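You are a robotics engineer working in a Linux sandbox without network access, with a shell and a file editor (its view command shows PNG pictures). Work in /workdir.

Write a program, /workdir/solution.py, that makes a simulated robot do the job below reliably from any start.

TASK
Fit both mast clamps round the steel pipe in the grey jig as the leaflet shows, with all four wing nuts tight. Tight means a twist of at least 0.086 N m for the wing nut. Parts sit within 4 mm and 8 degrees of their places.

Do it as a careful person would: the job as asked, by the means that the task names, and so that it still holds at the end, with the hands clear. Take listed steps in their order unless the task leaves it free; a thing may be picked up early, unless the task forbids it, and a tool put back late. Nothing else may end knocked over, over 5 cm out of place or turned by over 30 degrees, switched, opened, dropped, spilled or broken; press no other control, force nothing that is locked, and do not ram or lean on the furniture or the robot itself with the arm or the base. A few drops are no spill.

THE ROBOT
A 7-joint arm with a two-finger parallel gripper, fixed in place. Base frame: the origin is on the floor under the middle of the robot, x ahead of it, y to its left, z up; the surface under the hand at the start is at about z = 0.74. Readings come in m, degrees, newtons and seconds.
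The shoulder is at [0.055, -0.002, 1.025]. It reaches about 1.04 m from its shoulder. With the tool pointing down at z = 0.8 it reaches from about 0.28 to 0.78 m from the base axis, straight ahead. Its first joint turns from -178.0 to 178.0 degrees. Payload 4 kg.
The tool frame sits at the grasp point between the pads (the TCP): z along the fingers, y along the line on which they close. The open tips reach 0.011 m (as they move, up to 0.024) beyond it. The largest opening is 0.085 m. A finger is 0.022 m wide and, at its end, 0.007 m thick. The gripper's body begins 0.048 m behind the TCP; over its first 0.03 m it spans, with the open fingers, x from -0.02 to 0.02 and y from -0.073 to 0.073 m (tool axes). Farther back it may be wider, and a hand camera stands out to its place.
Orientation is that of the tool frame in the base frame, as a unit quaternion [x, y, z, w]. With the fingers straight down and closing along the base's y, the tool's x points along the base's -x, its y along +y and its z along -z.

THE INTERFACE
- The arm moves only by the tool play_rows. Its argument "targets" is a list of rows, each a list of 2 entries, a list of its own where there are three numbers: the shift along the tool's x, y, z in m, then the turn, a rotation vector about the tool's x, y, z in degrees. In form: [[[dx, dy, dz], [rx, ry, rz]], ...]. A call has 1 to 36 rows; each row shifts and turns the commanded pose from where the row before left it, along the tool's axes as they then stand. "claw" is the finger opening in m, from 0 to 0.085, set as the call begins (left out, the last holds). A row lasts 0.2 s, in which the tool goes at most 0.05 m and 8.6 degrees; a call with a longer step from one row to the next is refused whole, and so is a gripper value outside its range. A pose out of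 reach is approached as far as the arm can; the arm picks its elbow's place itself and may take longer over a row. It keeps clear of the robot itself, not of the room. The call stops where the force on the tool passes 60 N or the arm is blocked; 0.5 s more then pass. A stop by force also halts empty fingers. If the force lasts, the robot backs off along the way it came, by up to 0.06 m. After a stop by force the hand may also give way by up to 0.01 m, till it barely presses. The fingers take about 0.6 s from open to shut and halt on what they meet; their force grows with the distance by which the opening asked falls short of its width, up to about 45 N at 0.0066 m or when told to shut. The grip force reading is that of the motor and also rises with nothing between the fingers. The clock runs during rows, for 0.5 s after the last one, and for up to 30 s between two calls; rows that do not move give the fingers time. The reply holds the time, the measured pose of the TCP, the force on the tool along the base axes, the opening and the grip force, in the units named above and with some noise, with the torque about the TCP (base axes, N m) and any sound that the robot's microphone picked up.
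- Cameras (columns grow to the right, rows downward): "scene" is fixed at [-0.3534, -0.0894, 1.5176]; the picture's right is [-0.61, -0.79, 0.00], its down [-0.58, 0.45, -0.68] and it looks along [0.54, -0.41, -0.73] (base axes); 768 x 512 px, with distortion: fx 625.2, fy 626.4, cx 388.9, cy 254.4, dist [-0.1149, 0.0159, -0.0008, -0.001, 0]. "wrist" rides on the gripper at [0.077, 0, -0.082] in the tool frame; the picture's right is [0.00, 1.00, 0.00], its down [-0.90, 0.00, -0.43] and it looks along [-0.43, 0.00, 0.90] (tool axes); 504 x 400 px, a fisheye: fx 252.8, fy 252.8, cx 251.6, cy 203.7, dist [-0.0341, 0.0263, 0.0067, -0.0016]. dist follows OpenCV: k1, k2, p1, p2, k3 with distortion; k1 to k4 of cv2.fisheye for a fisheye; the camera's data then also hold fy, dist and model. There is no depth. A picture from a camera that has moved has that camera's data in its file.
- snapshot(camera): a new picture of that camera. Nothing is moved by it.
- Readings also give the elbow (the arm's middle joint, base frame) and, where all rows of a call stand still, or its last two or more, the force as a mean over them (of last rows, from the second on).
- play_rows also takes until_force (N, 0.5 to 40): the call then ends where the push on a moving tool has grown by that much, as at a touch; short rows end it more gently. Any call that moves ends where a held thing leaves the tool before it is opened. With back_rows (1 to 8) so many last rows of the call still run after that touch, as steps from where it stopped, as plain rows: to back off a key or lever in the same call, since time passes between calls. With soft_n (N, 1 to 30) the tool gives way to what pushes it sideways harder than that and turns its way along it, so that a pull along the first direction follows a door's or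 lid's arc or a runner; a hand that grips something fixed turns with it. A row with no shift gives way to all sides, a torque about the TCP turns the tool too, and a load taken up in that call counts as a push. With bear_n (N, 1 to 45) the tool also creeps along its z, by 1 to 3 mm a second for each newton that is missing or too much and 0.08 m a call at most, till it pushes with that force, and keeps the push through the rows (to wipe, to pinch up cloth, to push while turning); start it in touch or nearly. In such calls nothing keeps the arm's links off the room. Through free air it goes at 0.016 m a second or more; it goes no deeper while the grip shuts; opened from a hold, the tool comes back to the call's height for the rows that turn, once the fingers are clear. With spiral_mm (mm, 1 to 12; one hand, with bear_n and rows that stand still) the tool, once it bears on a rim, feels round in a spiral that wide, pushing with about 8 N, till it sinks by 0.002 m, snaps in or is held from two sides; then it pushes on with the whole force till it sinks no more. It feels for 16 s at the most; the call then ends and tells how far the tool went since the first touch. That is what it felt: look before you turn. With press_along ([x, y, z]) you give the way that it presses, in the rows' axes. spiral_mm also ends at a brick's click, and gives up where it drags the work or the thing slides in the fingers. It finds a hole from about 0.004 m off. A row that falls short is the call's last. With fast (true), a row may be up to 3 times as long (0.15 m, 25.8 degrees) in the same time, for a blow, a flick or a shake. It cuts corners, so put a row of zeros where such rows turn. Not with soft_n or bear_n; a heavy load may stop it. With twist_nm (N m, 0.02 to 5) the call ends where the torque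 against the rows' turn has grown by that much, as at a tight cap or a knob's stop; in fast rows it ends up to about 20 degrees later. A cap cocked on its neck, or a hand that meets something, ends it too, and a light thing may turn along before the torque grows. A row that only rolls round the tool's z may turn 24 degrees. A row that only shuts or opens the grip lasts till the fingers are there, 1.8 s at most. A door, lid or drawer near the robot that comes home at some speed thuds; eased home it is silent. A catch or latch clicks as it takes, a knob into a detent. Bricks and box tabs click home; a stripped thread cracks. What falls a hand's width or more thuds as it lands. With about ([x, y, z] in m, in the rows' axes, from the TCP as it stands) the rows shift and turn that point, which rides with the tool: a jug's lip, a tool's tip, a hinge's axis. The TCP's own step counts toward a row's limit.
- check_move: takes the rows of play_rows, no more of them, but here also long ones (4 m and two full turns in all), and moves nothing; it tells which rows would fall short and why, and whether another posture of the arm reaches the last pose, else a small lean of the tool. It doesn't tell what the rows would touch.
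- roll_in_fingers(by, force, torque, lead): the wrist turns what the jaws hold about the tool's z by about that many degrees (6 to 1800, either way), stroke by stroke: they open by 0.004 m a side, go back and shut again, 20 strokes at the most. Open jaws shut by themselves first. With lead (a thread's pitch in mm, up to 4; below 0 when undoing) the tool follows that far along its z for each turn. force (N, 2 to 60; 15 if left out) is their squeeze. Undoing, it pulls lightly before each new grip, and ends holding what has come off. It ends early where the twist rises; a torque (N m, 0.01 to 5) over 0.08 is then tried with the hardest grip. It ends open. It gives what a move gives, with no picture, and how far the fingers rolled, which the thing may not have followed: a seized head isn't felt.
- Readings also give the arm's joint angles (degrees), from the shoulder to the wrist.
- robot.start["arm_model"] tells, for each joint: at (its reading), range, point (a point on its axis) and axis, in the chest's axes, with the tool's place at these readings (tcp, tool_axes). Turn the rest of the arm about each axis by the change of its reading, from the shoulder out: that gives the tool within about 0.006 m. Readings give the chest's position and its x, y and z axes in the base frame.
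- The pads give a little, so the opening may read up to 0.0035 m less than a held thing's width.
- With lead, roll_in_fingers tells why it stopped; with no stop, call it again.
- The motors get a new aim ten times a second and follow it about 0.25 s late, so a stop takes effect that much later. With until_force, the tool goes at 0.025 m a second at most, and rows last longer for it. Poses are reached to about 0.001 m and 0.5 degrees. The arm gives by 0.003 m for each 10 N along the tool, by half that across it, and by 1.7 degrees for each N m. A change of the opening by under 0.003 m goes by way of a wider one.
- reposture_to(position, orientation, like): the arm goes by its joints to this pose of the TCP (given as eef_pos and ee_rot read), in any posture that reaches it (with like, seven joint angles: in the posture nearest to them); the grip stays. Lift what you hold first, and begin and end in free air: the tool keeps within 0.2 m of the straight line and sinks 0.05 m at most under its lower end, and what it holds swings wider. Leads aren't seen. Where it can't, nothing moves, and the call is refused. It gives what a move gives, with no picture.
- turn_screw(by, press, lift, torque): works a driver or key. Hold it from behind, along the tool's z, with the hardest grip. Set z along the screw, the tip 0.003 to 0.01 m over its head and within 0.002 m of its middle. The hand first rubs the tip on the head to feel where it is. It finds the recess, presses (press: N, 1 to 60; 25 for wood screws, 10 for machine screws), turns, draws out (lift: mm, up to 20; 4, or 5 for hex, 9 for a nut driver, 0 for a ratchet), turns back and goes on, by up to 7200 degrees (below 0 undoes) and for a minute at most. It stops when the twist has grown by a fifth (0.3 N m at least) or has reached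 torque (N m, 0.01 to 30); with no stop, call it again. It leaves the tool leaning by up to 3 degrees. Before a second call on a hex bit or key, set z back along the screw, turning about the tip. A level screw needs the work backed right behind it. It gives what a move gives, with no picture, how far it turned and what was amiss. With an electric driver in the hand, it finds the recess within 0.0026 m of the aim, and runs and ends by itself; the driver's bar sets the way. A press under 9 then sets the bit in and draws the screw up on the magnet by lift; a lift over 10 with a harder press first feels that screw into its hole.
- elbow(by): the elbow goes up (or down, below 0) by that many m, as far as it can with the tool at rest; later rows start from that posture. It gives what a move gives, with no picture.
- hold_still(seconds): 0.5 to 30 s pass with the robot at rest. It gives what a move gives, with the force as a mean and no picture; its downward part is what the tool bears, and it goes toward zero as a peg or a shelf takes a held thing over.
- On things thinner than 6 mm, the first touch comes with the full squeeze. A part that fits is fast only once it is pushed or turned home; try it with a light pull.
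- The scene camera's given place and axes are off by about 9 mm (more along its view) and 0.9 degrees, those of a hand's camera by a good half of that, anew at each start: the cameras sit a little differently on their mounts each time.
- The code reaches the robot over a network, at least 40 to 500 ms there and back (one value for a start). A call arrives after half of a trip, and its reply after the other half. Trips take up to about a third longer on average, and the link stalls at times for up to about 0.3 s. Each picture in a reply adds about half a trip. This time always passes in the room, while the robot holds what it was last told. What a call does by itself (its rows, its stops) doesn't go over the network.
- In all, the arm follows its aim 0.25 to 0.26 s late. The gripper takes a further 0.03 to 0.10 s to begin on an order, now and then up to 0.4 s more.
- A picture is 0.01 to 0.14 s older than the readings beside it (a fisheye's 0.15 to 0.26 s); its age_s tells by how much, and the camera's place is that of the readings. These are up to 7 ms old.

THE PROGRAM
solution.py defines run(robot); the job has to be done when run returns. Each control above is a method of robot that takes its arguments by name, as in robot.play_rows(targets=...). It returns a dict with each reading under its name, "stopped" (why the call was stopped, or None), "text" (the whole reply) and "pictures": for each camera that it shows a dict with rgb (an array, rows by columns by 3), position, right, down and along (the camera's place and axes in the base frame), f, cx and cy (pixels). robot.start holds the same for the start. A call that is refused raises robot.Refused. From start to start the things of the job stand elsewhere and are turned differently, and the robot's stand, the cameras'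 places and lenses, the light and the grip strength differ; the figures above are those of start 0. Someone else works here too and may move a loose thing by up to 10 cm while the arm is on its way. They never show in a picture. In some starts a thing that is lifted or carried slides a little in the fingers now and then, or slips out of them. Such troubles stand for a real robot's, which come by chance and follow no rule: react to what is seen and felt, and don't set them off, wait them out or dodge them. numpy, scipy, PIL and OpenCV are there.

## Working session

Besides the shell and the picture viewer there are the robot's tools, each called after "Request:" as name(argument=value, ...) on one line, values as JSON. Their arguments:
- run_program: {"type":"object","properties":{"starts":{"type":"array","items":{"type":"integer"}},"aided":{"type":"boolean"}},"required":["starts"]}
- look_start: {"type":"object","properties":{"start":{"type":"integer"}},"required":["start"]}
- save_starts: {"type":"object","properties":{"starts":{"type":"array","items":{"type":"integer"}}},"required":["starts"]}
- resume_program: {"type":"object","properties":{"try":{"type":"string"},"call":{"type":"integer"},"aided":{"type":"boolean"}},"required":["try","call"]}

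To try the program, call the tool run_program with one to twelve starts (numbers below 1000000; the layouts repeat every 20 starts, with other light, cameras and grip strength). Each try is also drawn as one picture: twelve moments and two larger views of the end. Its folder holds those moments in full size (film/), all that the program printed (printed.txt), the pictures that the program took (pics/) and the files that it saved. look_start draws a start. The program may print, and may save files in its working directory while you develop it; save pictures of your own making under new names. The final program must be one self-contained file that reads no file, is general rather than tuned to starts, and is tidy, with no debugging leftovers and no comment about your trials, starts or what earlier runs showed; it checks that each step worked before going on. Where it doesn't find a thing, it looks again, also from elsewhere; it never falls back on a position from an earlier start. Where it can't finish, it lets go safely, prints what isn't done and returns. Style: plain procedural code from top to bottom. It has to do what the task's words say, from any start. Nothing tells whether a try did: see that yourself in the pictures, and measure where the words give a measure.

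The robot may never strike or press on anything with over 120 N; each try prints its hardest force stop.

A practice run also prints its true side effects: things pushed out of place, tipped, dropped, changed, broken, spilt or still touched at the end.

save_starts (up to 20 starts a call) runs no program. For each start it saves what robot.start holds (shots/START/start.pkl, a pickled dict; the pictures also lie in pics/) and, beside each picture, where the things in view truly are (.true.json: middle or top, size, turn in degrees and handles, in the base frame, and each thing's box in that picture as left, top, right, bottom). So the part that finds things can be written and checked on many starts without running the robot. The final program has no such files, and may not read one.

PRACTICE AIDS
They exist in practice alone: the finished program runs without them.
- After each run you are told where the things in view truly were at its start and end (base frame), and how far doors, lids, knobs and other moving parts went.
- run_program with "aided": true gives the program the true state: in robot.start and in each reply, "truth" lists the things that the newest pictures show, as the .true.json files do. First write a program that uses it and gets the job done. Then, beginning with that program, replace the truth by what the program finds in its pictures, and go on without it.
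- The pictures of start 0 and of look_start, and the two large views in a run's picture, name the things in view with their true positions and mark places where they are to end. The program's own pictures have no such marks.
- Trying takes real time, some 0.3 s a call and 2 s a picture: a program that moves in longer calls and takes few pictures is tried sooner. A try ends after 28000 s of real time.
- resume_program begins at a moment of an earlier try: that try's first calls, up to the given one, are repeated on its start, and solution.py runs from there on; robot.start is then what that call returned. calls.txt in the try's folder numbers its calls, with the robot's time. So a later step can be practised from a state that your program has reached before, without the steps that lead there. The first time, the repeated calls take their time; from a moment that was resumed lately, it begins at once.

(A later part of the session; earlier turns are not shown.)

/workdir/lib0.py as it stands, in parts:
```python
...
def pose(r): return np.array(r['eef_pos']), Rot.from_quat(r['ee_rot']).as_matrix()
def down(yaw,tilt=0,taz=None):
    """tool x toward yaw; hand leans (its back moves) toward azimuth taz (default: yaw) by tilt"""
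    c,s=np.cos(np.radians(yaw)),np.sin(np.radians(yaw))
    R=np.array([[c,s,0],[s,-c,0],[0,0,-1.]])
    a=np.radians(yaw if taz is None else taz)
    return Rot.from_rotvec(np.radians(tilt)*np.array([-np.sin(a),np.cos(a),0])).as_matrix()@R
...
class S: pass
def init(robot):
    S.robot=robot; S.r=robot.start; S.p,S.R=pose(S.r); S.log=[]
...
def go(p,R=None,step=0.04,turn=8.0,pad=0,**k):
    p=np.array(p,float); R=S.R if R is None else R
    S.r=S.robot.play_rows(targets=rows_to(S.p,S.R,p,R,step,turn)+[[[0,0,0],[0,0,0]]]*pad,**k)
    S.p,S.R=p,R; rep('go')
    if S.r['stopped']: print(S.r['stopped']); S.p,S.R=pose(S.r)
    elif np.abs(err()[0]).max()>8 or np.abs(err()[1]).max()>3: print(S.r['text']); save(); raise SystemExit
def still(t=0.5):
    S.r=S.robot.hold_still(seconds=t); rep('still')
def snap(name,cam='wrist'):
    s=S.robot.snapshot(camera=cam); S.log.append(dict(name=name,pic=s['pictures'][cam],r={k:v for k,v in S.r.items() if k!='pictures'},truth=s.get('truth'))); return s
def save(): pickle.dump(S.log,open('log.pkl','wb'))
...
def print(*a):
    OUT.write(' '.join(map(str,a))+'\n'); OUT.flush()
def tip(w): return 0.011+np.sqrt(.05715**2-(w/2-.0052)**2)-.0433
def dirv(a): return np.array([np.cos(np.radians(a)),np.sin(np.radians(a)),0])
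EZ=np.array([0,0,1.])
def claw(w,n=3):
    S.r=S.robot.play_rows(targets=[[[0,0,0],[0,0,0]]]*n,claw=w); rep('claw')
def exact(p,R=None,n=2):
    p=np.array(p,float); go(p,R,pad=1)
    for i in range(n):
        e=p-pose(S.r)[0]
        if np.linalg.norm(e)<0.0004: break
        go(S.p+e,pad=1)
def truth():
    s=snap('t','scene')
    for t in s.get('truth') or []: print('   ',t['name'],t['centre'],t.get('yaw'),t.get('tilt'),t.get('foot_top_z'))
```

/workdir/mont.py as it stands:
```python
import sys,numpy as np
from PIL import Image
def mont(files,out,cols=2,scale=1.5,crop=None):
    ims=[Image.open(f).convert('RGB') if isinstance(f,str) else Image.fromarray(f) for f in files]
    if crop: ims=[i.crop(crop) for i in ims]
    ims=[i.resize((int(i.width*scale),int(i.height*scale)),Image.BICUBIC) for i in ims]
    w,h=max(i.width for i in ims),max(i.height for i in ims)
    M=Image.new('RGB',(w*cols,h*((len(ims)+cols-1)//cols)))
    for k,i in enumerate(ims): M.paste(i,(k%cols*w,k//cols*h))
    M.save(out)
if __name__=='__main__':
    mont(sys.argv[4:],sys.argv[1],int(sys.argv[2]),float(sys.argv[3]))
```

Request:
resume_program(try="007_start0", call=141, aided=true)

```text
start 0: the program ran to its end; ended at 433 s after 34 calls; force stops 0; side effects: none; picture: runs/009_start0/film.png
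truly, at the start (base frame, m): grey clamp jig middle [0.159, -0.514, 0.773], turned 143.0 degrees; short steel pipe middle [0.449, -0.653, 0.77], turned -170.0 degrees; u-bolt middle [0.483, -0.545, 0.758], turned 100.0 degrees; pipe saddle middle [-0.113, -0.641, 0.756], turned -34.0 degrees; u-bolt middle [0.38, -0.563, 0.758], turned 100.0 degrees; pipe saddle middle [-0.045, -0.403, 0.752], turned 54.0 degrees; wing nut middle [0.004, -0.477, 0.75], turned 99.0 degrees; wing nut middle [-0.094, -0.47, 0.75], turned 13.0 degrees; wing nut middle [0.008, -0.708, 0.75], turned -143.0 degrees; wing nut middle [-0.188, -0.626, 0.754], turned -93.0 degrees; red pipe tray middle [0.439, -0.599, 0.749], turned -170.0 degrees
truly, at the end (base frame, m): grey clamp jig middle [0.159, -0.514, 0.773], turned 143.0 degrees; short steel pipe middle [0.158, -0.513, 0.784], turned 142.0 degrees; u-bolt middle [0.118, -0.482, 0.79], turned -37.0 degrees; pipe saddle middle [0.2, -0.544, 0.807], turned -38.0 degrees; u-bolt middle [0.2, -0.546, 0.79], turned -37.0 degrees; pipe saddle middle [0.118, -0.482, 0.807], turned -38.0 degrees; wing nut middle [0.1, -0.505, 0.835], turned -133.0 degrees; wing nut middle [-0.094, -0.47, 0.75], turned 13.0 degrees; wing nut middle [0.008, -0.708, 0.75], turned -143.0 degrees; wing nut middle [-0.188, -0.626, 0.754], turned -93.0 degrees; red saddle tray middle [-0.13, -0.608, 0.746], turned 180.0 degrees; mast clamps leaflet middle [0.155, -0.838, 0.873], turned 180.0 degrees; red pipe tray middle [0.439, -0.595, 0.749], turned -170.0 degrees
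```

```bash
cd /workdir; d=$(ls -d runs/* | tail -1); echo $d; grep -E 'nut|jig|still|>>|roll|spiral|claw|depth' $d/out.txt | grep -v tray | cut -c1-330 | sed 's/ q \[.*,/ q7/' | head -75; tail -1 $d/calls.txt; python3 - <<E
import pickle
from mont import *
L=pickle.load(open('$d/log.pkl','rb'))
mont([l['pic']['rgb'] for l in L if l['name'] in ('n1','n3','n5','n6')],'pics/a.png',6,1.6,(172,150,332,310))
E
```

```text
runs/009_start0
claw t 198.6 [0.0047, -0.4752, 0.7678] err [ 1.2 -0.4  0. ] [ 0.16  0.01 -0.24] None F [0.6, -0.3, 0.2] T [-0.01, 0.03, -0.01] op 0.0154 39.5 q7 21.4]
still t 208.5 [0.1021, -0.5038, 0.8543] err [0.  0.1 0. ] [0. 0. 0.] None F [-0.7, 0.4, 1.6] T [-0.05, 0.03, 0.01] op 0.0154 40.4 q7 -29.5]
depth [-0.83492849 -0.1436945  -1.59308189]
spiral t 226.0 [0.0984, -0.5056, 0.8512] err [-3.7 -1.7 -3.1] [-0.47 -1.64 -1.23] None F [6.8, 1.6, 5.2] T [-0.04, -0.24, -0.02] op 0.0154 40.1 q7 -28.1]
   >> mean force: [-0.75, 0.05, 5.66] | joints allow a turn about the tool's z of: [180.0, -260.0] | the tool went since the first touch: [-0.0032, -0.0013, -0.0031]
depth [-4.53492849 -1.9436945  -4.69308189]
roll t 286.6 [0.0996, -0.5045, 0.8509] err [ 1.2  1.1 -0.3] [ 4.2200e+00 -1.0000e-01 -1.5878e+02] None F [0.3, -0.2, 0.4] T [0.0, 0.0, -0.04] op 0.0235 0.1 q7 -160.8]
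   >> mean force: [0.2, 0.06, -0.43] | fingers rolled: 880.0 | strokes: 6
depth [-3.33492849 -0.8436945  -4.99308189]
roll t 356.6 [0.099, -0.5057, 0.8479] err [-0.6 -1.2 -3. ] [-0.21  0.69 -0.73] None F [0.0, -0.4, -0.5] T [0.0, 0.04, -0.01] op 0.0224 0.1 q7 -161.2]
   >> mean force: [0.07, 0.14, -0.25] | fingers rolled: 900.0 | strokes: 6
depth [-3.93492849 -2.0436945  -7.99308189]
roll t 426.8 [0.1005, -0.5048, 0.8459] err [ 1.5  0.9 -2. ] [-0.15  0.6  -0.32] None F [-0.4, 0.1, -0.2] T [-0.01, 0.0, 0.03] op 0.0224 0.0 q7 -161.7]
   >> mean force: [-0.12, -0.14, -0.06] | fingers rolled: 900.0 | strokes: 6
depth [-2.43492849 -1.1436945  -9.99308189]
claw t 428.5 [0.1005, -0.5048, 0.8459] err [0. 0. 0.] [0. 0. 0.] None F [-0.2, 0.4, -0.8] T [-0.02, 0.01, -0.02] op 0.0353 0.1 q7 -161.7]
    grey clamp jig [0.159, -0.514, 0.773] 143.0 0 [0.74, 0.806]
    wing nut [0.1, -0.505, 0.835] -133.0 1 [0.825, 0.845]
    wing nut [-0.094, -0.47, 0.75] 13.0 0 [0.74, 0.759]
    wing nut [0.008, -0.708, 0.75] -143.0 0 [0.74, 0.759]
    wing nut [-0.188, -0.626, 0.754] -93.0 0 [0.744, 0.763]
175 432.9 s play_rows
```

View /workdir/pics/a.png

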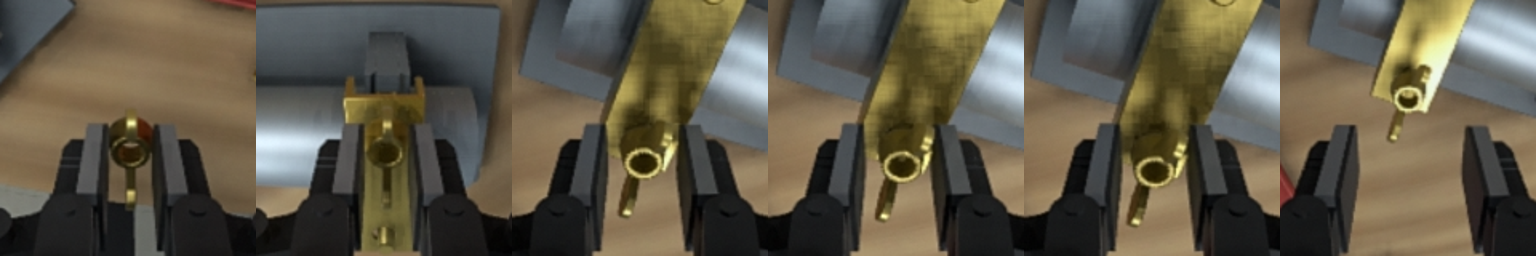

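```bash
cd /workdir; cat > exp4.py <<'E'
def txt():
    return ' | '.join(l for l in S.r['text'].split('\n') if l.split(':')[0] not in ('time_s','eef_pos','ee_rot','ft_force','torque','opening','finger_force','joint angles','elbow','chest position','chest axes',"joints allow a turn about the tool's z of"))
def sync(): S.p,S.R=pose(S.r)
Z=[[0,0,0],[0,0,0]]
def nutz(T):
    s=S.robot.snapshot(camera='wrist')
    return [(t['centre'],t['yaw'],t['tilt']) for t in s['truth'] if t['name']=='wing nut' and np.linalg.norm(np.array(t['centre'])-T)<.025]
def run(robot):
    init(robot)
    d=np.array([0.0006,0.0014,0.0011])
    J=np.array([0.1596,-0.5126,0.7411]); ax=dirv(142.5); ay=dirv(232.5)
    for N,yaw,w,h,leg in (([0.004,-0.477,0.74],279,0.0155,0.002,(.0504,.0274)),([-0.094,-0.47,0.74],283,0.038,0.006,(-.0523,.0267))):
        N=np.array(N)+d; held=np.array([0,0,tip(w)+h]); R=down(yaw); G=N-R@held
        go(S.p+0.03*EZ); go(G+0.11*EZ,R,claw=w+0.016); exact(G+0.015*EZ); exact(G); snap('n'); claw(w-0.01); go(G+0.12*EZ); snap('n1')
        R=down(190); T=J+leg[0]*ax+leg[1]*ay+0.088*EZ; G=T-R@held
        go(G+0.03*EZ,R); exact(G+0.006*EZ); snap('n2')
        go(G-0.008*EZ,until_force=3,step=0.002); still(); snap('n3'); print('depth',(pose(S.r)[0]-G)*1e3,nutz(T))
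        for i in range(22):
            S.r=robot.play_rows(targets=[[[0,0,0.000625/9],[0,0,20]]]*9+[Z]*2,twist_nm=0.12,**(dict(bear_n=3) if i<2 else {})); r=S.r
            print('turn',i,r['time_s'],((pose(r)[0]-G)*1e3).round(1),r['ft_force'],r['torque'],r['opening'],r['joint angles'][6],txt(),nutz(T))
            if r['stopped']: break
            S.r=robot.play_rows(targets=[Z]*3+[[[0,0,0],[0,0,-22.5]]]*8,claw=0.052)
            if i<2: print('   back',((pose(S.r)[0]-G)*1e3).round(1),nutz(T))
            S.r=robot.play_rows(targets=[Z],claw=w-0.01)
        snap('n5'); sync(); still(1)
        for i in range(4):
            S.r=robot.play_rows(targets=[[[0,0,0],[0,0,2]]]+[Z]*5); r=S.r; print('more',r['torque'],r['joint angles'][6],txt(),nutz(T))
        sync()
        claw(0.052); go(S.p+0.05*EZ); truth(); snap('n6'); go(S.p,down(280))
    save()
E
cat lib0.py exp4.py > solution.py
```

```text
(no output)
```

Request:
resume_program(try="007_start0", call=141, aided=true)

```text
start 0: the program ran to its end; ended at 389 s after 122 calls; force stops 0; side effects: none; picture: runs/010_start0/film.png
truly, at the start (base frame, m): grey clamp jig middle [0.159, -0.514, 0.773], turned 143.0 degrees; short steel pipe middle [0.449, -0.653, 0.77], turned -170.0 degrees; u-bolt middle [0.483, -0.545, 0.758], turned 100.0 degrees; pipe saddle middle [-0.113, -0.641, 0.756], turned -34.0 degrees; u-bolt middle [0.38, -0.563, 0.758], turned 100.0 degrees; pipe saddle middle [-0.045, -0.403, 0.752], turned 54.0 degrees; wing nut middle [0.004, -0.477, 0.75], turned 99.0 degrees; wing nut middle [-0.094, -0.47, 0.75], turned 13.0 degrees; wing nut middle [0.008, -0.708, 0.75], turned -143.0 degrees; wing nut middle [-0.188, -0.626, 0.754], turned -93.0 degrees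; red pipe tray middle [0.439, -0.599, 0.749], turned -170.0 degrees
truly, at the end (base frame, m): grey clamp jig middle [0.158, -0.515, 0.773], turned 143.0 degrees; short steel pipe middle [0.158, -0.515, 0.784], turned 144.0 degrees; u-bolt middle [0.116, -0.484, 0.79], turned -37.0 degrees; pipe saddle middle [0.198, -0.547, 0.807], turned -36.0 degrees; u-bolt middle [0.199, -0.545, 0.79], turned -37.0 degrees; pipe saddle middle [0.116, -0.485, 0.807], turned -36.0 degrees; wing nut middle [0.099, -0.509, 0.828], turned 126.0 degrees; wing nut middle [0.204, -0.667, 0.747], turned -162.0 degrees; wing nut middle [0.008, -0.708, 0.75], turned -143.0 degrees; wing nut middle [-0.188, -0.626, 0.754], turned -93.0 degrees; mast clamps leaflet middle [0.155, -0.838, 0.873], turned 180.0 degrees; red pipe tray middle [0.439, -0.595, 0.749], turned -170.0 degrees; red saddle tray middle [-0.13, -0.608, 0.746], turned 180.0 degrees
```

```bash
cd /workdir; d=$(ls -d runs/* | tail -1); echo $d; grep -E 'turn|more|back|jig|claw|depth' $d/out.txt | grep -v tray | cut -c1-330 | sed 's/ q \[.*,/ q7/' | head -75; tail -1 $d/calls.txt; python3 - <<E
import pickle
from mont import *
L=pickle.load(open('$d/log.pkl','rb'))
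mont([l['pic']['rgb'] for l in L if l['name'] in ('n1','n3','n5','n6')],'pics/a.png',4,2,(172,150,332,310))
E
```

```text
runs/010_start0
claw t 197.4 [0.0045, -0.4759, 0.7678] err [ 0.7 -1.  -0.4] [0.15 0.17 0.08] None F [0.6, -0.3, 0.3] T [-0.03, 0.02, 0.0] op 0.0155 39.8 q7 21.4]
depth [-0.13492849 -0.1436945  -0.59308189] [([0.102, -0.504, 0.837], 10.0, 2)]
turn 0 213.8 [-2.1 -1.7  0.4] [-4.1, -4.9, -1.3] [-0.2, 0.34, 0.03] 0.0151 -176.5 out of reach, approached as far as the arm can: row 8 (row 8: joint 7 at its end (1 is at the shoulder); short by 0.0 m and 13.0 degrees) [([0.105, -0.502, 0.848], -131.0, 6)]
   back [ 0.4 -0.6  1.5] [([0.102, -0.503, 0.837], -131.0, 4)]
turn 1 225.9 [-3.2 -3.5  6.3] [-5.7, -7.7, -0.9] [-0.23, 0.44, -0.02] 0.0151 -176.7 mean force: [1.18, -1.22, 5.74] [([0.103, -0.504, 0.853], 62.0, 5)]
   back [ 0.6 -1.   6. ] [([0.1, -0.504, 0.837], 61.0, 4)]
turn 2 236.4 [0.1 0.5 4.8] [0.3, 0.4, 2.4] [0.02, 0.0, 0.01] 0.0059 -175.3 mean force: [0.99, 0.12, 1.99] [([0.101, -0.505, 0.836], -131.0, 4)]
turn 3 245.7 [-1.8 -2.8  4.9] [-6.1, -4.8, 2.0] [-0.23, 0.24, 0.0] 0.0033 -175.2 mean force: [-4.85, -4.8, 1.51] [([0.102, -0.505, 0.835], 44.0, 4)]
turn 4 255.3 [ 0.5 -1.2  3.6] [-0.2, -0.2, 1.7] [0.02, 0.01, -0.02] 0.006 -175.3 mean force: [0.32, 0.38, 1.72] [([0.101, -0.505, 0.835], -134.0, 4)]
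turn 5 264.9 [ 1.1 -0.5  2.9] [0.8, -0.6, 4.5] [0.0, 0.02, 0.01] 0.006 -175.4 mean force: [0.29, 0.33, 2.94] [([0.101, -0.506, 0.834], 45.0, 3)]
turn 6 274.1 [ 0.2 -0.6  1.9] [-1.0, 0.0, 2.9] [-0.01, 0.02, -0.01] 0.0065 -175.5 mean force: [0.0, 0.42, 2.64] [([0.101, -0.506, 0.833], -130.0, 3)]
turn 7 283.5 [-3.1 -3.5  1.7] [-6.1, -6.4, 2.6] [-0.3, 0.31, -0.01] 0.0033 -175.1 mean force: [-5.5, -6.54, 2.56] [([0.101, -0.506, 0.833], 44.0, 3)]
turn 8 293.3 [ 0.3 -0.4  0.2] [-0.6, -1.6, 1.6] [-0.02, 0.02, -0.02] 0.0052 -175.4 mean force: [0.03, -0.12, 2.59] [([0.1, -0.506, 0.831], -133.0, 2)]
turn 9 302.7 [ 0.4 -1.1 -0.5] [0.1, -0.9, 3.3] [-0.01, 0.06, 0.04] 0.0055 -175.3 mean force: [-0.42, -0.37, 4.61] [([0.1, -0.507, 0.831], 44.0, 2)]
turn 10 312.3 [-3.6 -4.7  0.5] [-6.0, -6.6, 6.8] [-0.11, 0.15, 0.0] 0.0056 -175.5 mean force: [-5.82, -6.93, 6.93] [([0.1, -0.503, 0.831], -120.0, 5)]
turn 11 320.3 [-0.7 -1.8 -0.4] [-0.3, -0.5, 1.1] [-0.05, 0.07, 0.0] 0.005 -106.2 stopped in row 6: the held thing left the tool; the commanded pose is now the measured one [([0.101, -0.506, 0.83], 130.0, 3)]
more [-0.01, 0.01, -0.02] -107.8 mean force: [-0.02, -0.1, 0.02] [([0.1, -0.505, 0.83], 130.0, 3)]
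more [-0.03, 0.02, 0.04] -109.6 mean force: [-0.39, -0.48, 0.24] [([0.1, -0.505, 0.83], 130.0, 3)]
more [-0.05, 0.0, -0.02] -111.3 mean force: [-0.75, -1.0, 0.39] [([0.1, -0.505, 0.83], 130.0, 3)]
more [-0.03, 0.06, 0.02] -113.0 mean force: [-1.02, -0.86, 1.53] [([0.101, -0.505, 0.83], 126.0, 3)]
claw t 332.4 [0.101, -0.5048, 0.8548] err [-0.6  1.1 -0.3] [ 0.1  -0.05  0.  ] None F [0.1, 1.1, 0.4] T [0.01, 0.02, 0.02] op 0.0525 0.0 q7 -112.9]
    grey clamp jig [0.158, -0.515, 0.773] 143.0 0 [0.74, 0.806]
claw t 349.0 [-0.0934, -0.4687, 0.7701] err [ 0.1 -0.  -0.6] [ 0.36 -0.29  0.07] None F [0.1, -0.6, -1.0] T [0.03, -0.03, -0.04] op 0.0379 44.0 q7 48.8]
depth [0.46155046 0.82075692 1.84116391] [([0.184, -0.565, 0.84], -80.0, 0)]
turn 0 364.4 [1.6 1.1 2.2] [0.4, 1.1, 0.0] [-0.02, 0.0, 0.0] 0.0379 -176.6 out of reach, approached as far as the arm can: row 7 (row 7: joint 7 at its end (1 is at the shoulder); short by 0.0 m and 13.0 degrees) [([0.185, -0.567, 0.847], 153.0, 78)]
   back [0.8 0.4 3.5] []
turn 1 375.3 [  5.    4.9 -16.5] [-1.2, 1.1, 3.6] [0.05, 0.0, 0.03] 0.027 -176.7 stopped in row 10: the torque grew by the amount asked; the commanded pose is now the measured one []
more [-0.01, -0.09, -0.03] -175.2 mean force: [0.98, -0.51, 2.54] []
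more [0.04, -0.04, -0.01] -175.5 mean force: [-0.03, 0.22, 3.92] []
more [0.04, -0.04, 0.01] -175.5 mean force: [-0.5, 0.0, 3.68] []
more [-0.04, -0.05, 0.01] -175.3 mean force: [0.12, -1.11, 3.61] []
claw t 387.2 [0.1905, -0.5588, 0.8401] err [ 0.3  0.4 -1.5] [0. 0. 0.] None F [-0.4, -0.1, 0.0] T [-0.02, -0.02, 0.0] op 0.0523 0.0 q7 -175.3]
joints allow a turn about the tool's z of: [0.0, -350.0]
263 388.7 s play_rows
```

View /workdir/pics/a.png

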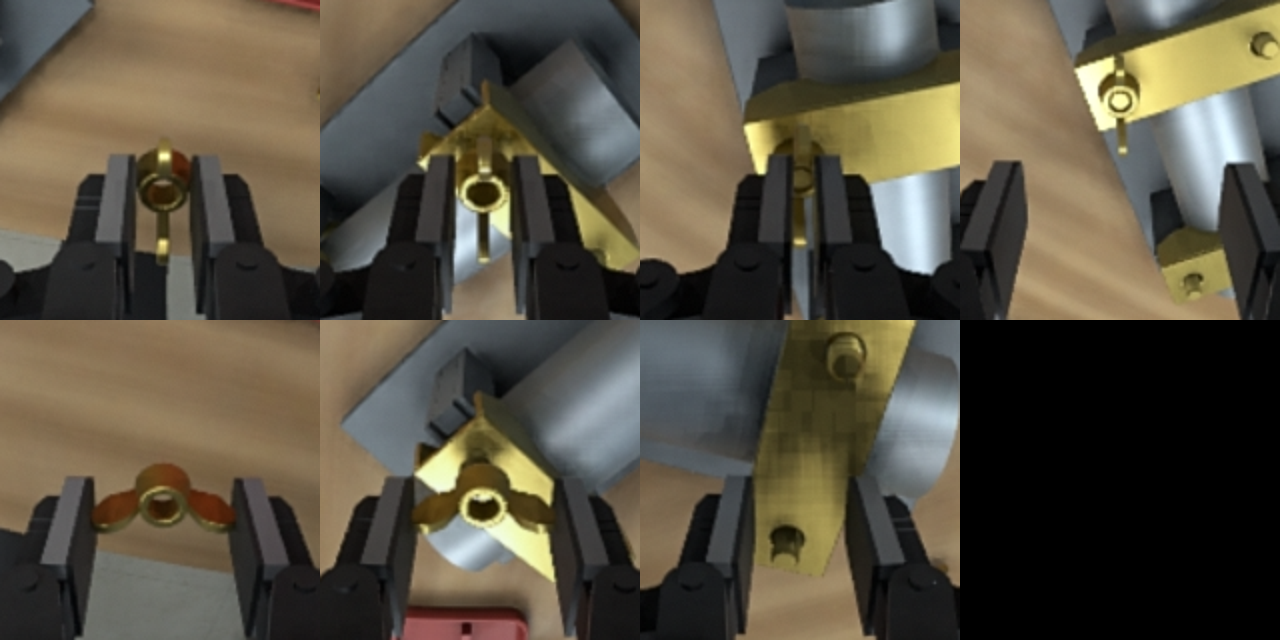

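```bash
cd /workdir
cat >> lib0.py <<'E'
def txt():
    return ' | '.join(l for l in S.r['text'].split('\n') if l.split(':')[0] not in ('time_s','eef_pos','ee_rot','ft_force','torque','opening','finger_force','joint angles','elbow','chest position','chest axes',"joints allow a turn about the tool's z of"))
def sync(): S.p,S.R=pose(S.r)
Z=[[0,0,0],[0,0,0]]
def nutz(T):
    s=S.robot.snapshot(camera='wrist')
    return [(t['centre'],t['yaw'],t['tilt']) for t in s['truth'] if t['name']=='wing nut' and np.linalg.norm(np.array(t['centre'])-T)<.035]
def roll(a,dz=0,step=22.5,pre=0,pad=0,**k):
    n=int(np.ceil(abs(a)/step)); S.r=S.robot.play_rows(targets=[Z]*pre+[[[0,0,dz/n],[0,0,a/n]]]*n+[Z]*pad,**k)
    S.p=S.p+S.R[:,2]*dz; S.R=S.R@Rot.from_rotvec([0,0,np.radians(a)]).as_matrix()
    if S.r['stopped']: sync()
E
cat > exp5.py <<'E'
def run(robot):
    init(robot)
    d=np.array([0.0006,0.0014,0.0011])
    J=np.array([0.1596,-0.5126,0.7411]); ax=dirv(142.5); ay=dirv(232.5)
    N,yaw,w,h,leg=[0.004,-0.477,0.74],279,0.0155,0.002,(.0504,.0274)
    N=np.array(N)+d; held=np.array([0,0,tip(w)+h]); R=down(yaw); G=N-R@held
    go(S.p+0.03*EZ); go(G+0.11*EZ,R,claw=w+0.016); exact(G+0.015*EZ); exact(G); snap('n'); claw(w-0.01); go(G+0.12*EZ); snap('n1')
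    R=down(60); T=J+leg[0]*ax+leg[1]*ay+0.088*EZ; G=T-R@held
    go(G+0.03*EZ,R)
    for off in (3.,2.2,1.5,0.8,0):
        G1=G+off*1e-3*ax
        exact(G1+0.004*EZ,R)
        def st(tag): r=S.r; print('#',tag,off,r['time_s'],((pose(r)[0]-G)@np.array([ax,ay,EZ]).T*1e3).round(1),r['ft_force'],r['torque'],r['opening'],r['joint angles'][6],txt(),nutz(T))
        go(S.p-0.012*EZ,until_force=3,step=0.001); still(); st('touch')
        go(S.p-0.0008*EZ,pad=3); st('press')
        roll(270,0.001,pad=3); st('turn'); snap('a')
        go(S.p+0.004*EZ,pad=4); st('pull'); snap('b')
        go(S.p-0.003*EZ); roll(-270,-0.001,pad=3); go(S.p+0.006*EZ,pad=3); st('off')
    save()
E
cat lib0.py exp5.py > solution.py
```

```text
(no output)
```

Request:
resume_program(try="007_start0", call=141, aided=true)

```text
start 0: the program ran to its end; ended at 315 s after 100 calls; force stops 0; side effects: wing nut is still touched; picture: runs/011_start0/film.png
truly, at the start (base frame, m): grey clamp jig middle [0.159, -0.514, 0.773], turned 143.0 degrees; short steel pipe middle [0.449, -0.653, 0.77], turned -170.0 degrees; u-bolt middle [0.483, -0.545, 0.758], turned 100.0 degrees; pipe saddle middle [-0.113, -0.641, 0.756], turned -34.0 degrees; u-bolt middle [0.38, -0.563, 0.758], turned 100.0 degrees; pipe saddle middle [-0.045, -0.403, 0.752], turned 54.0 degrees; wing nut middle [0.004, -0.477, 0.75], turned 99.0 degrees; wing nut middle [-0.094, -0.47, 0.75], turned 13.0 degrees; wing nut middle [0.008, -0.708, 0.75], turned -143.0 degrees; wing nut middle [-0.188, -0.626, 0.754], turned -93.0 degrees; red pipe tray middle [0.439, -0.599, 0.749], turned -170.0 degrees
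truly, at the end (base frame, m): grey clamp jig middle [0.159, -0.514, 0.773], turned 143.0 degrees; short steel pipe middle [0.159, -0.514, 0.784], turned 143.0 degrees; u-bolt middle [0.118, -0.482, 0.79], turned -37.0 degrees; pipe saddle middle [0.201, -0.544, 0.807], turned -37.0 degrees; u-bolt middle [0.2, -0.545, 0.79], turned -37.0 degrees; pipe saddle middle [0.118, -0.482, 0.807], turned -37.0 degrees; wing nut middle [0.105, -0.501, 0.844], turned -120.0 degrees; wing nut middle [-0.094, -0.47, 0.75], turned 13.0 degrees; wing nut middle [0.008, -0.708, 0.75], turned -143.0 degrees; wing nut middle [-0.188, -0.626, 0.754], turned -93.0 degrees; red saddle tray middle [-0.13, -0.608, 0.746], turned 180.0 degrees; mast clamps leaflet middle [0.155, -0.838, 0.873], turned 180.0 degrees; red pipe tray middle [0.439, -0.595, 0.749], turned -170.0 degrees
```

```bash
cd /workdir; d=$(ls -d runs/* | tail -1); echo $d; grep -E '^#' $d/out.txt | cut -c1-250
```

```text
runs/011_start0
# touch 3.0 209.2 [2.8 1.3 1.4] [-0.3, 0.2, -0.1] [-0.02, 0.04, 0.04] 0.0155 127.8 mean force: [0.06, 0.0, 0.27] [([0.101, -0.5, 0.839], -120.0, 1)]
# press 3.0 210.9 [2.9 0.5 1.3] [-0.3, -1.2, 2.3] [-0.06, 0.03, -0.02] 0.0155 127.6 mean force: [-0.32, -0.09, 2.2] [([0.102, -0.5, 0.839], -120.0, 1)]
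# turn 3.0 216.3 [0.7 0.7 0.2] [2.5, -3.8, -1.3] [-0.16, -0.03, 0.01] 0.0155 -84.1 mean force: [2.66, -3.98, -1.49] [([0.1, -0.502, 0.838], -30.0, 3)]
# pull 3.0 218.4 [0.6 0.  1.4] [3.1, -4.8, -5.9] [-0.28, 0.04, 0.04] 0.0155 -84.3 mean force: [2.78, -4.38, -6.47] [([0.1, -0.502, 0.839], -30.0, 4)]
# off 3.0 226.1 [2.2 0.6 7.5] [-0.4, 0.1, -0.4] [-0.01, 0.0, 0.03] 0.0155 101.6 mean force: [-0.06, -0.14, -0.1] [([0.102, -0.5, 0.844], -120.0, 1)]
# touch 2.2 232.2 [2.1 0.6 3.5] [0.2, -0.1, 0.5] [0.02, 0.0, -0.01] 0.0155 101.8 mean force: [-0.11, 0.3, 0.15] [([0.103, -0.5, 0.84], -120.0, 1)]
# press 2.2 233.9 [1.9 0.7 3.4] [-0.2, -0.1, 2.4] [-0.05, -0.01, 0.01] 0.0155 101.8 mean force: [-0.01, -0.22, 2.28] [([0.103, -0.5, 0.84], -120.0, 1)]
# turn 2.2 238.9 [1.3 0.  1.1] [-1.1, 0.1, 0.6] [-0.04, -0.01, -0.04] 0.0155 -82.0 mean force: [0.04, -0.29, 0.1] [([0.099, -0.501, 0.838], -30.0, 2)]
# pull 2.2 241.1 [1.7 0.2 5.3] [1.0, -0.1, -1.1] [-0.01, 0.03, -0.01] 0.0155 -82.1 mean force: [0.28, 0.04, 0.03] [([0.099, -0.501, 0.842], -30.0, 2)]
# off 2.2 248.8 [3.  0.4 9.8] [0.5, -0.5, -0.7] [0.0, -0.01, -0.01] 0.0155 105.1 mean force: [-0.05, -0.2, -0.02] [([0.102, -0.499, 0.846], -120.0, 2)]
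# touch 1.5 253.3 [1.3 0.2 1.3] [0.3, -0.5, -0.8] [-0.01, -0.04, -0.01] 0.0155 104.2 mean force: [0.02, 0.13, 0.18] [([0.103, -0.5, 0.838], -120.0, 2)]
# press 1.5 255.0 [ 1.5 -0.7  1.1] [0.2, -1.1, 2.5] [-0.06, 0.02, 0.02] 0.0155 104.0 mean force: [-0.46, -0.8, 2.0] [([0.104, -0.5, 0.838], -120.0, 2)]
# turn 1.5 260.1 [-0.   1.4 -0.6] [0.9, -2.8, 0.2] [-0.2, -0.01, 0.01] 0.0155 -81.6 mean force: [0.65, -3.13, 0.77] [([0.099, -0.503, 0.836], -30.0, 2)]
# pull 1.5 262.2 [0.2 0.6 0.7] [0.6, -5.9, -4.3] [-0.28, 0.08, 0.02] 0.0155 -81.5 mean force: [1.05, -5.02, -4.74] [([0.1, -0.503, 0.837], -30.0, 3)]
# off 1.5 269.8 [ 1.7 -0.9  7.5] [-0.8, 0.6, 0.0] [0.03, 0.03, -0.02] 0.0155 102.2 mean force: [-0.18, -0.13, -0.26] [([0.104, -0.499, 0.844], -120.0, 2)]
# touch 0.8 274.8 [0.3 0.3 3.6] [0.0, 0.4, 0.3] [-0.01, -0.01, -0.02] 0.0155 102.8 mean force: [-0.12, 0.23, 0.09] [([0.104, -0.501, 0.84], -120.0, 2)]
# press 0.8 276.5 [0.2 0.3 3.5] [-0.1, -0.3, 2.5] [-0.02, 0.01, -0.01] 0.0155 102.8 mean force: [0.11, 0.43, 2.21] [([0.104, -0.501, 0.84], -120.0, 2)]
# turn 0.8 281.6 [-0.7  0.9  0.1] [2.3, -2.9, -2.1] [-0.15, -0.05, -0.02] 0.0155 -83.0 mean force: [2.07, -1.51, -2.0] [([0.1, -0.503, 0.836], -29.0, 1)]
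# pull 0.8 283.8 [-0.4  0.9  3.2] [2.4, -1.6, -3.9] [-0.19, -0.02, 0.04] 0.0155 -83.3 mean force: [1.81, -1.82, -4.08] [([0.1, -0.503, 0.84], -29.0, 2)]
# off 0.8 291.6 [0.1 0.8 8.7] [0.7, -0.3, -0.2] [-0.02, -0.01, 0.03] 0.0155 105.8 mean force: [0.07, -0.09, -0.05] [([0.104, -0.501, 0.845], -119.0, 1)]
# touch 0 298.0 [-0.4 -0.5  2.4] [-0.6, -0.2, 0.0] [0.0, 0.01, 0.03] 0.0155 104.9 mean force: [-0.08, -0.03, 0.59] [([0.105, -0.501, 0.839], -120.0, 1)]
# press 0 299.7 [-0.4 -0.6  2.4] [0.4, -0.3, 1.0] [0.03, 0.01, -0.02] 0.0155 104.9 mean force: [0.0, 0.08, 0.41] [([0.105, -0.501, 0.839], -120.0, 1)]
# turn 0 304.8 [-1.2  0.5  0.8] [-1.1, -1.8, -2.2] [-0.2, 0.12, -0.01] 0.0155 -85.5 mean force: [-1.1, -2.72, -1.68] [([0.101, -0.503, 0.837], -30.0, 2)]
# pull 0 307.0 [-1.   0.   3.3] [-0.3, -2.3, -4.1] [-0.24, 0.09, 0.01] 0.0155 -85.5 mean force: [-0.51, -2.63, -3.85] [([0.101, -0.503, 0.84], -30.0, 2)]
# off 0 314.6 [-0.8 -0.1  7.7] [-0.4, -1.1, -0.8] [0.01, 0.01, -0.01] 0.0155 101.2 mean force: [-0.25, -0.12, -0.09] [([0.105, -0.501, 0.844], -120.0, 2)]
```

```bash
cd /workdir; cat > exp6.py <<'E'
def run(robot):
    init(robot)
    d=np.array([0.0006,0.0014,0.0011])
    J=np.array([0.1596,-0.5126,0.7411]); ax=dirv(142.5); ay=dirv(232.5)
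    w,h=0.0155,0.002
    for N,yaw,leg in (([0.004,-0.477,0.74],279,(.0504,.0274)),([-0.094,-0.47,0.74],193,(.0503,-.0292))):
        N=np.array(N)+d; held=np.array([0,0,tip(w)+h]); R=down(yaw); G=N-R@held
        go(S.p+0.03*EZ); go(S.p,down(250)); go(G+0.11*EZ,R,claw=w+0.016); exact(G+0.015*EZ); exact(G); snap('n'); claw(w-0.01); go(G+0.12*EZ); still(); snap('n1')
        go(S.p,down(290))
        R=down(30); T=J+leg[0]*ax+leg[1]*ay+0.088*EZ; G=T-R@held
        go(G+0.03*EZ,R); exact(G+0.004*EZ,R)
        def st(tag,t=True): r=S.r; print('#',tag,r['time_s'],((pose(r)[0]-G)@np.array([ax,ay,EZ]).T*1e3).round(1),r['ft_force'],r['torque'],r['opening'],r['joint angles'][6],txt(),nutz(T) if t else '')
        go(S.p-0.012*EZ,until_force=3,step=0.001); go(S.p-0.0008*EZ,pad=1); st('press')
        roll(270,0.001,pad=3); st('turn')
        go(S.p+0.003*EZ,pad=4); st('pull'); go(S.p-0.003*EZ)
        if S.r['ft_force'][2]>5: return
        claw(0.048); exact(G+0.003*EZ); roll(-180)
        for i in range(18):
            roll(180 if i else 215,0.000625,pre=3,pad=2,claw=0.019,twist_nm=0.06); st('turn%d'%i,i%3==0)
            if S.r['stopped']: break
            roll(-180,pre=2,claw=0.048)
        snap('n5'); still(1); st('still')
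        for i in range(7):
            roll(4,pad=1); still(1); st('more',i==6)
            if abs(S.r['torque'][2])>0.15: break
        claw(0.052); go(S.p+0.05*EZ); truth(); snap('n6')
    save()
E
cat lib0.py exp6.py > solution.py
```

```text
(no output)
```

Request:
resume_program(try="007_start0", call=141, aided=true)

```text
start 0: the program ran to its end; ended at 557 s after 177 calls; force stops 0; side effects: none; picture: runs/012_start0/film.png
truly, at the start (base frame, m): grey clamp jig middle [0.159, -0.514, 0.773], turned 143.0 degrees; short steel pipe middle [0.449, -0.653, 0.77], turned -170.0 degrees; u-bolt middle [0.483, -0.545, 0.758], turned 100.0 degrees; pipe saddle middle [-0.113, -0.641, 0.756], turned -34.0 degrees; u-bolt middle [0.38, -0.563, 0.758], turned 100.0 degrees; pipe saddle middle [-0.045, -0.403, 0.752], turned 54.0 degrees; wing nut middle [0.004, -0.477, 0.75], turned 99.0 degrees; wing nut middle [-0.094, -0.47, 0.75], turned 13.0 degrees; wing nut middle [0.008, -0.708, 0.75], turned -143.0 degrees; wing nut middle [-0.188, -0.626, 0.754], turned -93.0 degrees; red pipe tray middle [0.439, -0.599, 0.749], turned -170.0 degrees
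truly, at the end (base frame, m): grey clamp jig middle [0.159, -0.514, 0.773], turned 143.0 degrees; short steel pipe middle [0.159, -0.514, 0.784], turned 143.0 degrees; u-bolt middle [0.118, -0.483, 0.79], turned -38.0 degrees; pipe saddle middle [0.201, -0.544, 0.807], turned -37.0 degrees; u-bolt middle [0.2, -0.545, 0.79], turned -37.0 degrees; pipe saddle middle [0.119, -0.482, 0.807], turned -37.0 degrees; wing nut middle [0.104, -0.623, 0.747], turned 21.0 degrees; wing nut middle [0.137, -0.459, 0.827], turned 44.0 degrees; wing nut middle [0.008, -0.708, 0.75], turned -143.0 degrees; wing nut middle [-0.188, -0.626, 0.754], turned -93.0 degrees; red saddle tray middle [-0.13, -0.608, 0.746], turned 180.0 degrees; red pipe tray middle [0.439, -0.595, 0.749], turned -170.0 degrees; mast clamps leaflet middle [0.155, -0.838, 0.873], turned 180.0 degrees
```

```bash
cd /workdir; d=$(ls -d runs/* | tail -1); echo $d; grep -E '^#|u-bolt|pipe saddle|jig' $d/out.txt | sed 's/mean force//; s/the commanded pose is now the measured one//' | cut -c1-220
```

```text
runs/012_start0
# press 213.4 [-0.8 -1.4  1.2] [-0.8, -0.7, 2.3] [-0.02, 0.04, 0.01] 0.0156 101.7  [([0.106, -0.502, 0.839], -150.0, 0)]
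# turn 218.8 [-0.4 -1.2  0.1] [0.2, 0.2, 2.8] [0.0, 0.02, 0.02] 0.0156 -115.5 : [-0.09, 0.22, 2.77] [([0.103, -0.502, 0.838], -60.0, 0)]
# pull 220.7 [-0.4 -1.2  2.1] [0.4, -0.2, -0.1] [0.02, 0.0, -0.02] 0.0156 -115.3 : [0.32, -0.05, -0.15] [([0.103, -0.502, 0.84], -60.0, 0)]
# turn0 234.9 [-0.5  0.3  2.5] [-0.5, -0.8, -0.3] [-0.03, 0.01, -0.04] 0.0196 -138.6 : [0.29, 0.01, 0.3] [([0.109, -0.494, 0.826], -34.0, 90)]
# turn1 242.6 [ 0.1 -0.   1.6] [-0.4, -0.7, -0.6] [0.05, -0.01, -0.03] 0.0199 -138.3 : [0.34, 0.01, 0.26] 
# turn2 251.2 [1.2 0.2 1.5] [0.3, 0.1, -0.2] [-0.03, -0.03, -0.01] 0.0199 -138.4 : [-0.11, -0.24, 0.19] 
# turn3 260.1 [ 0.7  0.7 -0.9] [0.3, -0.3, 0.0] [0.02, 0.0, 0.0] 0.0196 -138.7 : [0.6, -0.28, 0.89] [([0.106, -0.492, 0.826], -42.0, 88)]
# turn4 267.8 [-0.2  0.3  0.7] [1.3, -0.8, 2.3] [-0.03, -0.05, 0.01] 0.0196 -138.4 : [0.74, -0.52, 2.27] 
# turn5 276.3 [ 0.5  0.1 -0.8] [-0.2, 0.1, 0.3] [0.02, -0.04, -0.01] 0.0196 -138.7 : [0.18, -0.11, 0.31] 
# turn6 284.0 [-0.1  0.1 -1.8] [-0.2, 0.4, 0.5] [-0.01, -0.01, 0.01] 0.0196 -138.7 : [0.41, -0.03, 0.1] []
# turn7 292.2 [-0.3  0.2 -2.3] [-0.4, -0.6, -0.1] [-0.03, -0.02, -0.02] 0.0198 -138.9 : [0.07, 0.29, 0.37] 
# turn8 299.9 [ 0.3  0.9 -4.5] [-1.0, 1.0, -0.8] [-0.01, 0.02, 0.01] 0.0196 -138.8 : [0.3, 0.02, 0.11] 
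# turn9 307.4 [ 0.   0.8 -4.4] [-0.2, -0.2, 0.0] [-0.01, 0.01, -0.01] 0.0195 -139.1 : [0.38, 0.5, 0.26] []
# turn10 315.3 [-0.1  0.2 -5.8] [0.4, -0.6, 0.0] [0.03, -0.02, -0.02] 0.0197 -139.0 : [0.4, -0.2, 0.51] 
# turn11 323.3 [ 0.5  0.2 -6.7] [-0.2, 0.1, 0.4] [-0.03, 0.01, -0.04] 0.0196 -138.8 : [0.38, 0.16, 0.02] 
# turn12 330.8 [-0.1  0.6 -7.2] [0.5, -0.5, -1.2] [0.01, 0.02, -0.01] 0.0197 -138.9 : [0.32, 0.13, 0.33] []
# turn13 338.9 [ 0.1 -0.1 -8.1] [0.1, 0.7, 1.2] [0.0, -0.04, 0.0] 0.0195 -138.7 : [0.21, -0.11, 0.36] 
# turn14 346.6 [ 0.1  0.4 -8.4] [1.1, 0.4, -0.6] [0.0, -0.01, 0.0] 0.0195 -138.9 : [0.09, -0.26, 0.47] 
# turn15 354.7 [-0.1  0.4 -9.4] [-0.3, -0.4, 0.1] [0.01, 0.03, 0.0] 0.0198 -138.6 : [0.27, -0.08, 0.49] []
# turn16 362.7 [ -0.2  -0.2 -10.1] [0.5, 0.5, 0.5] [0.0, 0.0, 0.01] 0.0195 -139.2 : [0.29, -0.06, 0.48] 
# turn17 370.2 [  0.5   0.2 -11.4] [0.1, -0.3, -0.2] [0.0, -0.02, -0.01] 0.0194 -138.8 : [0.28, -0.2, 0.19] 
# still 375.8 [  0.1   0.  -10.7] [0.0, 0.7, 0.2] [0.0, -0.03, 0.0] 0.0483 -37.8 : [0.09, 0.15, -0.12] []
# more 378.7 [  0.4   0.1 -11. ] [-0.6, 0.2, -0.6] [0.02, 0.0, -0.02] 0.0483 -41.0 : [0.07, -0.02, -0.12] 
# more 381.5 [  0.6   0.3 -11.2] [-0.3, 0.5, 0.3] [0.05, -0.01, 0.0] 0.0483 -44.3 : [-0.11, 0.15, -0.28] 
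# more 384.1 [  0.6  -0.1 -10.9] [0.6, -0.7, 0.1] [-0.01, -0.04, 0.01] 0.0483 -47.4 : [0.11, -0.21, -0.08] 
# more 386.9 [  1.   -0.2 -10.3] [-0.1, -0.9, 0.9] [0.01, 0.0, 0.0] 0.0483 -50.5 : [-0.12, -0.12, 0.12] 
# more 389.6 [  0.3   0.4 -10.5] [-0.5, -0.4, 0.3] [0.0, 0.03, 0.05] 0.0483 -53.6 : [0.16, -0.04, -0.22] 
# more 392.5 [  0.3  -0.7 -10.4] [1.0, 0.1, 0.5] [0.02, -0.01, 0.03] 0.0483 -57.0 : [-0.02, 0.06, -0.01] 
# more 395.2 [  0.5  -0.3 -10.2] [-0.3, -0.1, -0.2] [-0.02, -0.01, 0.0] 0.0483 -60.9 : [-0.04, -0.04, 0.18] []
    grey clamp jig [0.159, -0.514, 0.773] 143.0 0 [0.74, 0.806]
    u-bolt [0.117, -0.483, 0.79] -37.0 2 [0.751, 0.829]
    pipe saddle [0.2, -0.546, 0.807] -37.0 1 [0.795, 0.82]
    u-bolt [0.2, -0.546, 0.79] -37.0 2 [0.75, 0.83]
    pipe saddle [0.118, -0.485, 0.807] -37.0 2 [0.794, 0.821]
# press 427.7 [ 0.4  1.3 -3.3] [-1.8, 1.5, 1.7] [0.06, 0.06, 0.02] 0.0156 64.8  [([0.137, -0.459, 0.835], -151.0, 3)]
# turn 432.8 [-0.   1.5 -3.8] [-2.7, -1.6, 2.5] [-0.06, 0.12, 0.0] 0.0156 -112.8 : [-2.4, -1.85, 1.73] [([0.136, -0.459, 0.835], -63.0, 1)]
# pull 434.6 [ 0.2  1.4 -3.4] [-2.4, -4.6, -3.9] [-0.16, 0.08, 0.02] 0.0156 -112.6 : [-2.4, -3.88, -4.35] [([0.136, -0.459, 0.835], -63.0, 1)]
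# turn0 448.0 [0.  1.5 1.5] [-0.7, 0.0, -0.4] [0.01, -0.03, 0.0] 0.0193 -142.5 : [0.24, 0.31, 0.36] [([0.136, -0.46, 0.834], 116.0, 1)]
# turn1 455.8 [0.1 1.2 1.4] [0.6, 0.1, -0.4] [0.0, 0.02, 0.01] 0.0192 -141.9 : [-0.13, 0.13, 0.32] 
# turn2 464.1 [ 0.5  0.3 -0.8] [-0.4, -0.1, 0.4] [-0.02, 0.0, 0.04] 0.0189 -142.2 : [0.22, -0.08, 0.38] 
# turn3 472.3 [-1.1 -0.3 -0.5] [-0.7, 0.4, -0.1] [-0.02, 0.0, 0.01] 0.0191 -142.3 : [-0.08, 0.27, 0.57] [([0.137, -0.459, 0.832], -69.0, 2)]
# turn4 480.3 [-0.4  0.4 -1.7] [-0.2, -0.4, -0.1] [0.0, -0.01, -0.01] 0.0192 -142.5 : [0.05, -0.03, 0.42] 
# turn5 487.9 [-0.2  0.1 -2. ] [-0.1, -0.3, -0.3] [-0.02, 0.02, 0.01] 0.0193 -142.2 : [-0.01, 0.17, 0.49] 
# turn6 495.9 [-0.5 -0.2 -3.7] [-0.2, 0.3, 0.6] [0.04, -0.02, -0.04] 0.0193 -142.7 : [-0.16, -0.07, 0.42] [([0.137, -0.459, 0.83], 114.0, 2)]
# turn7 503.7 [-0.5  0.6 -4. ] [-0.7, 0.2, 0.0] [-0.02, 0.0, 0.01] 0.0195 -142.6 : [0.07, -0.07, 0.51] 
# turn8 511.3 [ 0.2  0.9 -4.8] [0.7, -0.5, -0.2] [0.02, 0.02, -0.01] 0.0192 -142.5 : [0.3, -0.06, 0.59] 
# turn9 518.7 [ 0.1  0.2 -5.2] [0.0, 0.3, -0.3] [0.03, 0.01, 0.0] 0.0192 -142.2 : [-0.39, -0.23, 0.76] [([0.137, -0.459, 0.828], -67.0, 3)]
# turn10 526.4 [ 0.3  0.5 -7.3] [0.7, -0.2, 0.3] [0.02, 0.01, -0.01] 0.0192 -142.2 : [-0.22, 0.15, 0.54] 
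# turn11 532.1 [ 0.1 -0.6 -7.6] [-0.2, -0.5, -0.2] [0.01, -0.03, -0.01] 0.0192 -72.6 stopped in row 7: the torque grew by the amount asked;  
# still 534.0 [ 0.4 -0.2 -8. ] [-0.8, 0.3, 0.6] [0.01, -0.01, 0.0] 0.0192 -72.6 : [0.05, 0.02, 0.13] [([0.137, -0.459, 0.827], 57.0, 3)]
# more 537.0 [ 0.6 -0.  -8.2] [-0.1, 0.7, 0.2] [0.02, 0.01, -0.02] 0.0192 -75.6 : [-0.08, -0.14, -0.03] 
# more 539.7 [ 1.  -0.7 -8.4] [0.7, 0.8, -0.7] [0.0, -0.03, -0.02] 0.0192 -78.8 : [-0.05, 0.12, 0.21] 
# more 542.4 [ 0.9 -0.1 -8. ] [-0.3, -0.7, -0.4] [0.0, 0.02, 0.01] 0.0192 -81.8 : [0.01, -0.04, 0.11] 
# more 545.1 [ 0.4  0.1 -8.1] [-1.8, 0.4, -0.2] [0.03, 0.02, 0.05] 0.0194 -84.8 : [-1.82, 0.84, 0.12] 
# more 547.8 [ 0.5  0.1 -8.1] [-1.7, 0.9, -1.6] [0.03, 0.03, 0.01] 0.0198 -88.2 : [-0.58, -0.09, -0.06] 
# more 550.6 [ 0.5  0.1 -8.1] [-0.4, 0.1, 0.7] [-0.02, 0.01, 0.06] 0.0198 -91.3 : [-0.13, -0.13, 0.04] 
# more 553.3 [ 0.5  0.1 -8.2] [0.4, -0.7, -0.2] [0.03, -0.01, 0.03] 0.0198 -94.3 : [-0.35, 0.01, -0.3] [([0.137, -0.459, 0.827], 44.0, 3)]
    grey clamp jig [0.159, -0.514, 0.773] 143.0 0 [0.74, 0.806]
    u-bolt [0.118, -0.483, 0.79] -38.0 3 [0.75, 0.83]
    pipe saddle [0.201, -0.544, 0.807] -37.0 3 [0.793, 0.822]
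    u-bolt [0.2, -0.545, 0.79] -37.0 2 [0.75, 0.83]
    pipe saddle [0.119, -0.482, 0.807] -37.0 4 [0.792, 0.822]
```

```bash
cd /workdir; tail -8 runs/012_start0/calls.txt; cat > exp7.py <<'E'
def run(robot):
    init(robot); T=S.p-0.02*EZ
    def tq(n=4):
        v=[]
        for i in range(n): S.r=robot.play_rows(targets=[Z]); v.append(S.r['torque'][2])
        return np.round(np.mean(v),3)
    for i in range(16):
        roll(12,pad=1); t=txt(); a=tq()
        print('#',S.r['joint angles'][6],a,S.r['ft_force'],S.r['opening'],t,nutz(T))
        if i==5:
            roll(-30); claw(0.048); roll(-150); roll(25,pre=3,claw=0.019)
    claw(0.052); go(S.p+0.05*EZ); truth(); snap('n6')
    save()
E
cat lib0.py exp7.py > solution.py
```

```text
311 550.6 s hold_still
312 551.7 s play_rows
313 553.3 s hold_still
314 553.5 s snapshot
315 555.0 s play_rows
316 556.1 s play_rows
317 556.3 s snapshot
318 556.5 s snapshot
```

Request:
resume_program(try="012_start0", call=313, aided=true)

```text
start 0: the program ran to its end; ended at 614 s after 104 calls; force stops 0; side effects: none; picture: runs/013_start0/film.png
truly, at the start (base frame, m): grey clamp jig middle [0.159, -0.514, 0.773], turned 143.0 degrees; short steel pipe middle [0.449, -0.653, 0.77], turned -170.0 degrees; u-bolt middle [0.483, -0.545, 0.758], turned 100.0 degrees; pipe saddle middle [-0.113, -0.641, 0.756], turned -34.0 degrees; u-bolt middle [0.38, -0.563, 0.758], turned 100.0 degrees; pipe saddle middle [-0.045, -0.403, 0.752], turned 54.0 degrees; wing nut middle [0.004, -0.477, 0.75], turned 99.0 degrees; wing nut middle [-0.094, -0.47, 0.75], turned 13.0 degrees; wing nut middle [0.008, -0.708, 0.75], turned -143.0 degrees; wing nut middle [-0.188, -0.626, 0.754], turned -93.0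 degrees; red pipe tray middle [0.439, -0.599, 0.749], turned -170.0 degrees
truly, at the end (base frame, m): grey clamp jig middle [0.159, -0.514, 0.773], turned 143.0 degrees; short steel pipe middle [0.159, -0.514, 0.784], turned 143.0 degrees; u-bolt middle [0.117, -0.483, 0.79], turned -38.0 degrees; pipe saddle middle [0.201, -0.544, 0.807], turned -37.0 degrees; u-bolt middle [0.2, -0.545, 0.79], turned -37.0 degrees; pipe saddle middle [0.118, -0.483, 0.807], turned -37.0 degrees; wing nut middle [0.101, -0.504, 0.829], turned -125.0 degrees; wing nut middle [-0.094, -0.47, 0.75], turned 13.0 degrees; wing nut middle [0.008, -0.708, 0.75], turned -143.0 degrees; wing nut middle [-0.188, -0.626, 0.754], turned -93.0 degrees; red pipe tray middle [0.439, -0.595, 0.749], turned -170.0 degrees; red saddle tray middle [-0.13, -0.608, 0.746], turned 180.0 degrees
```

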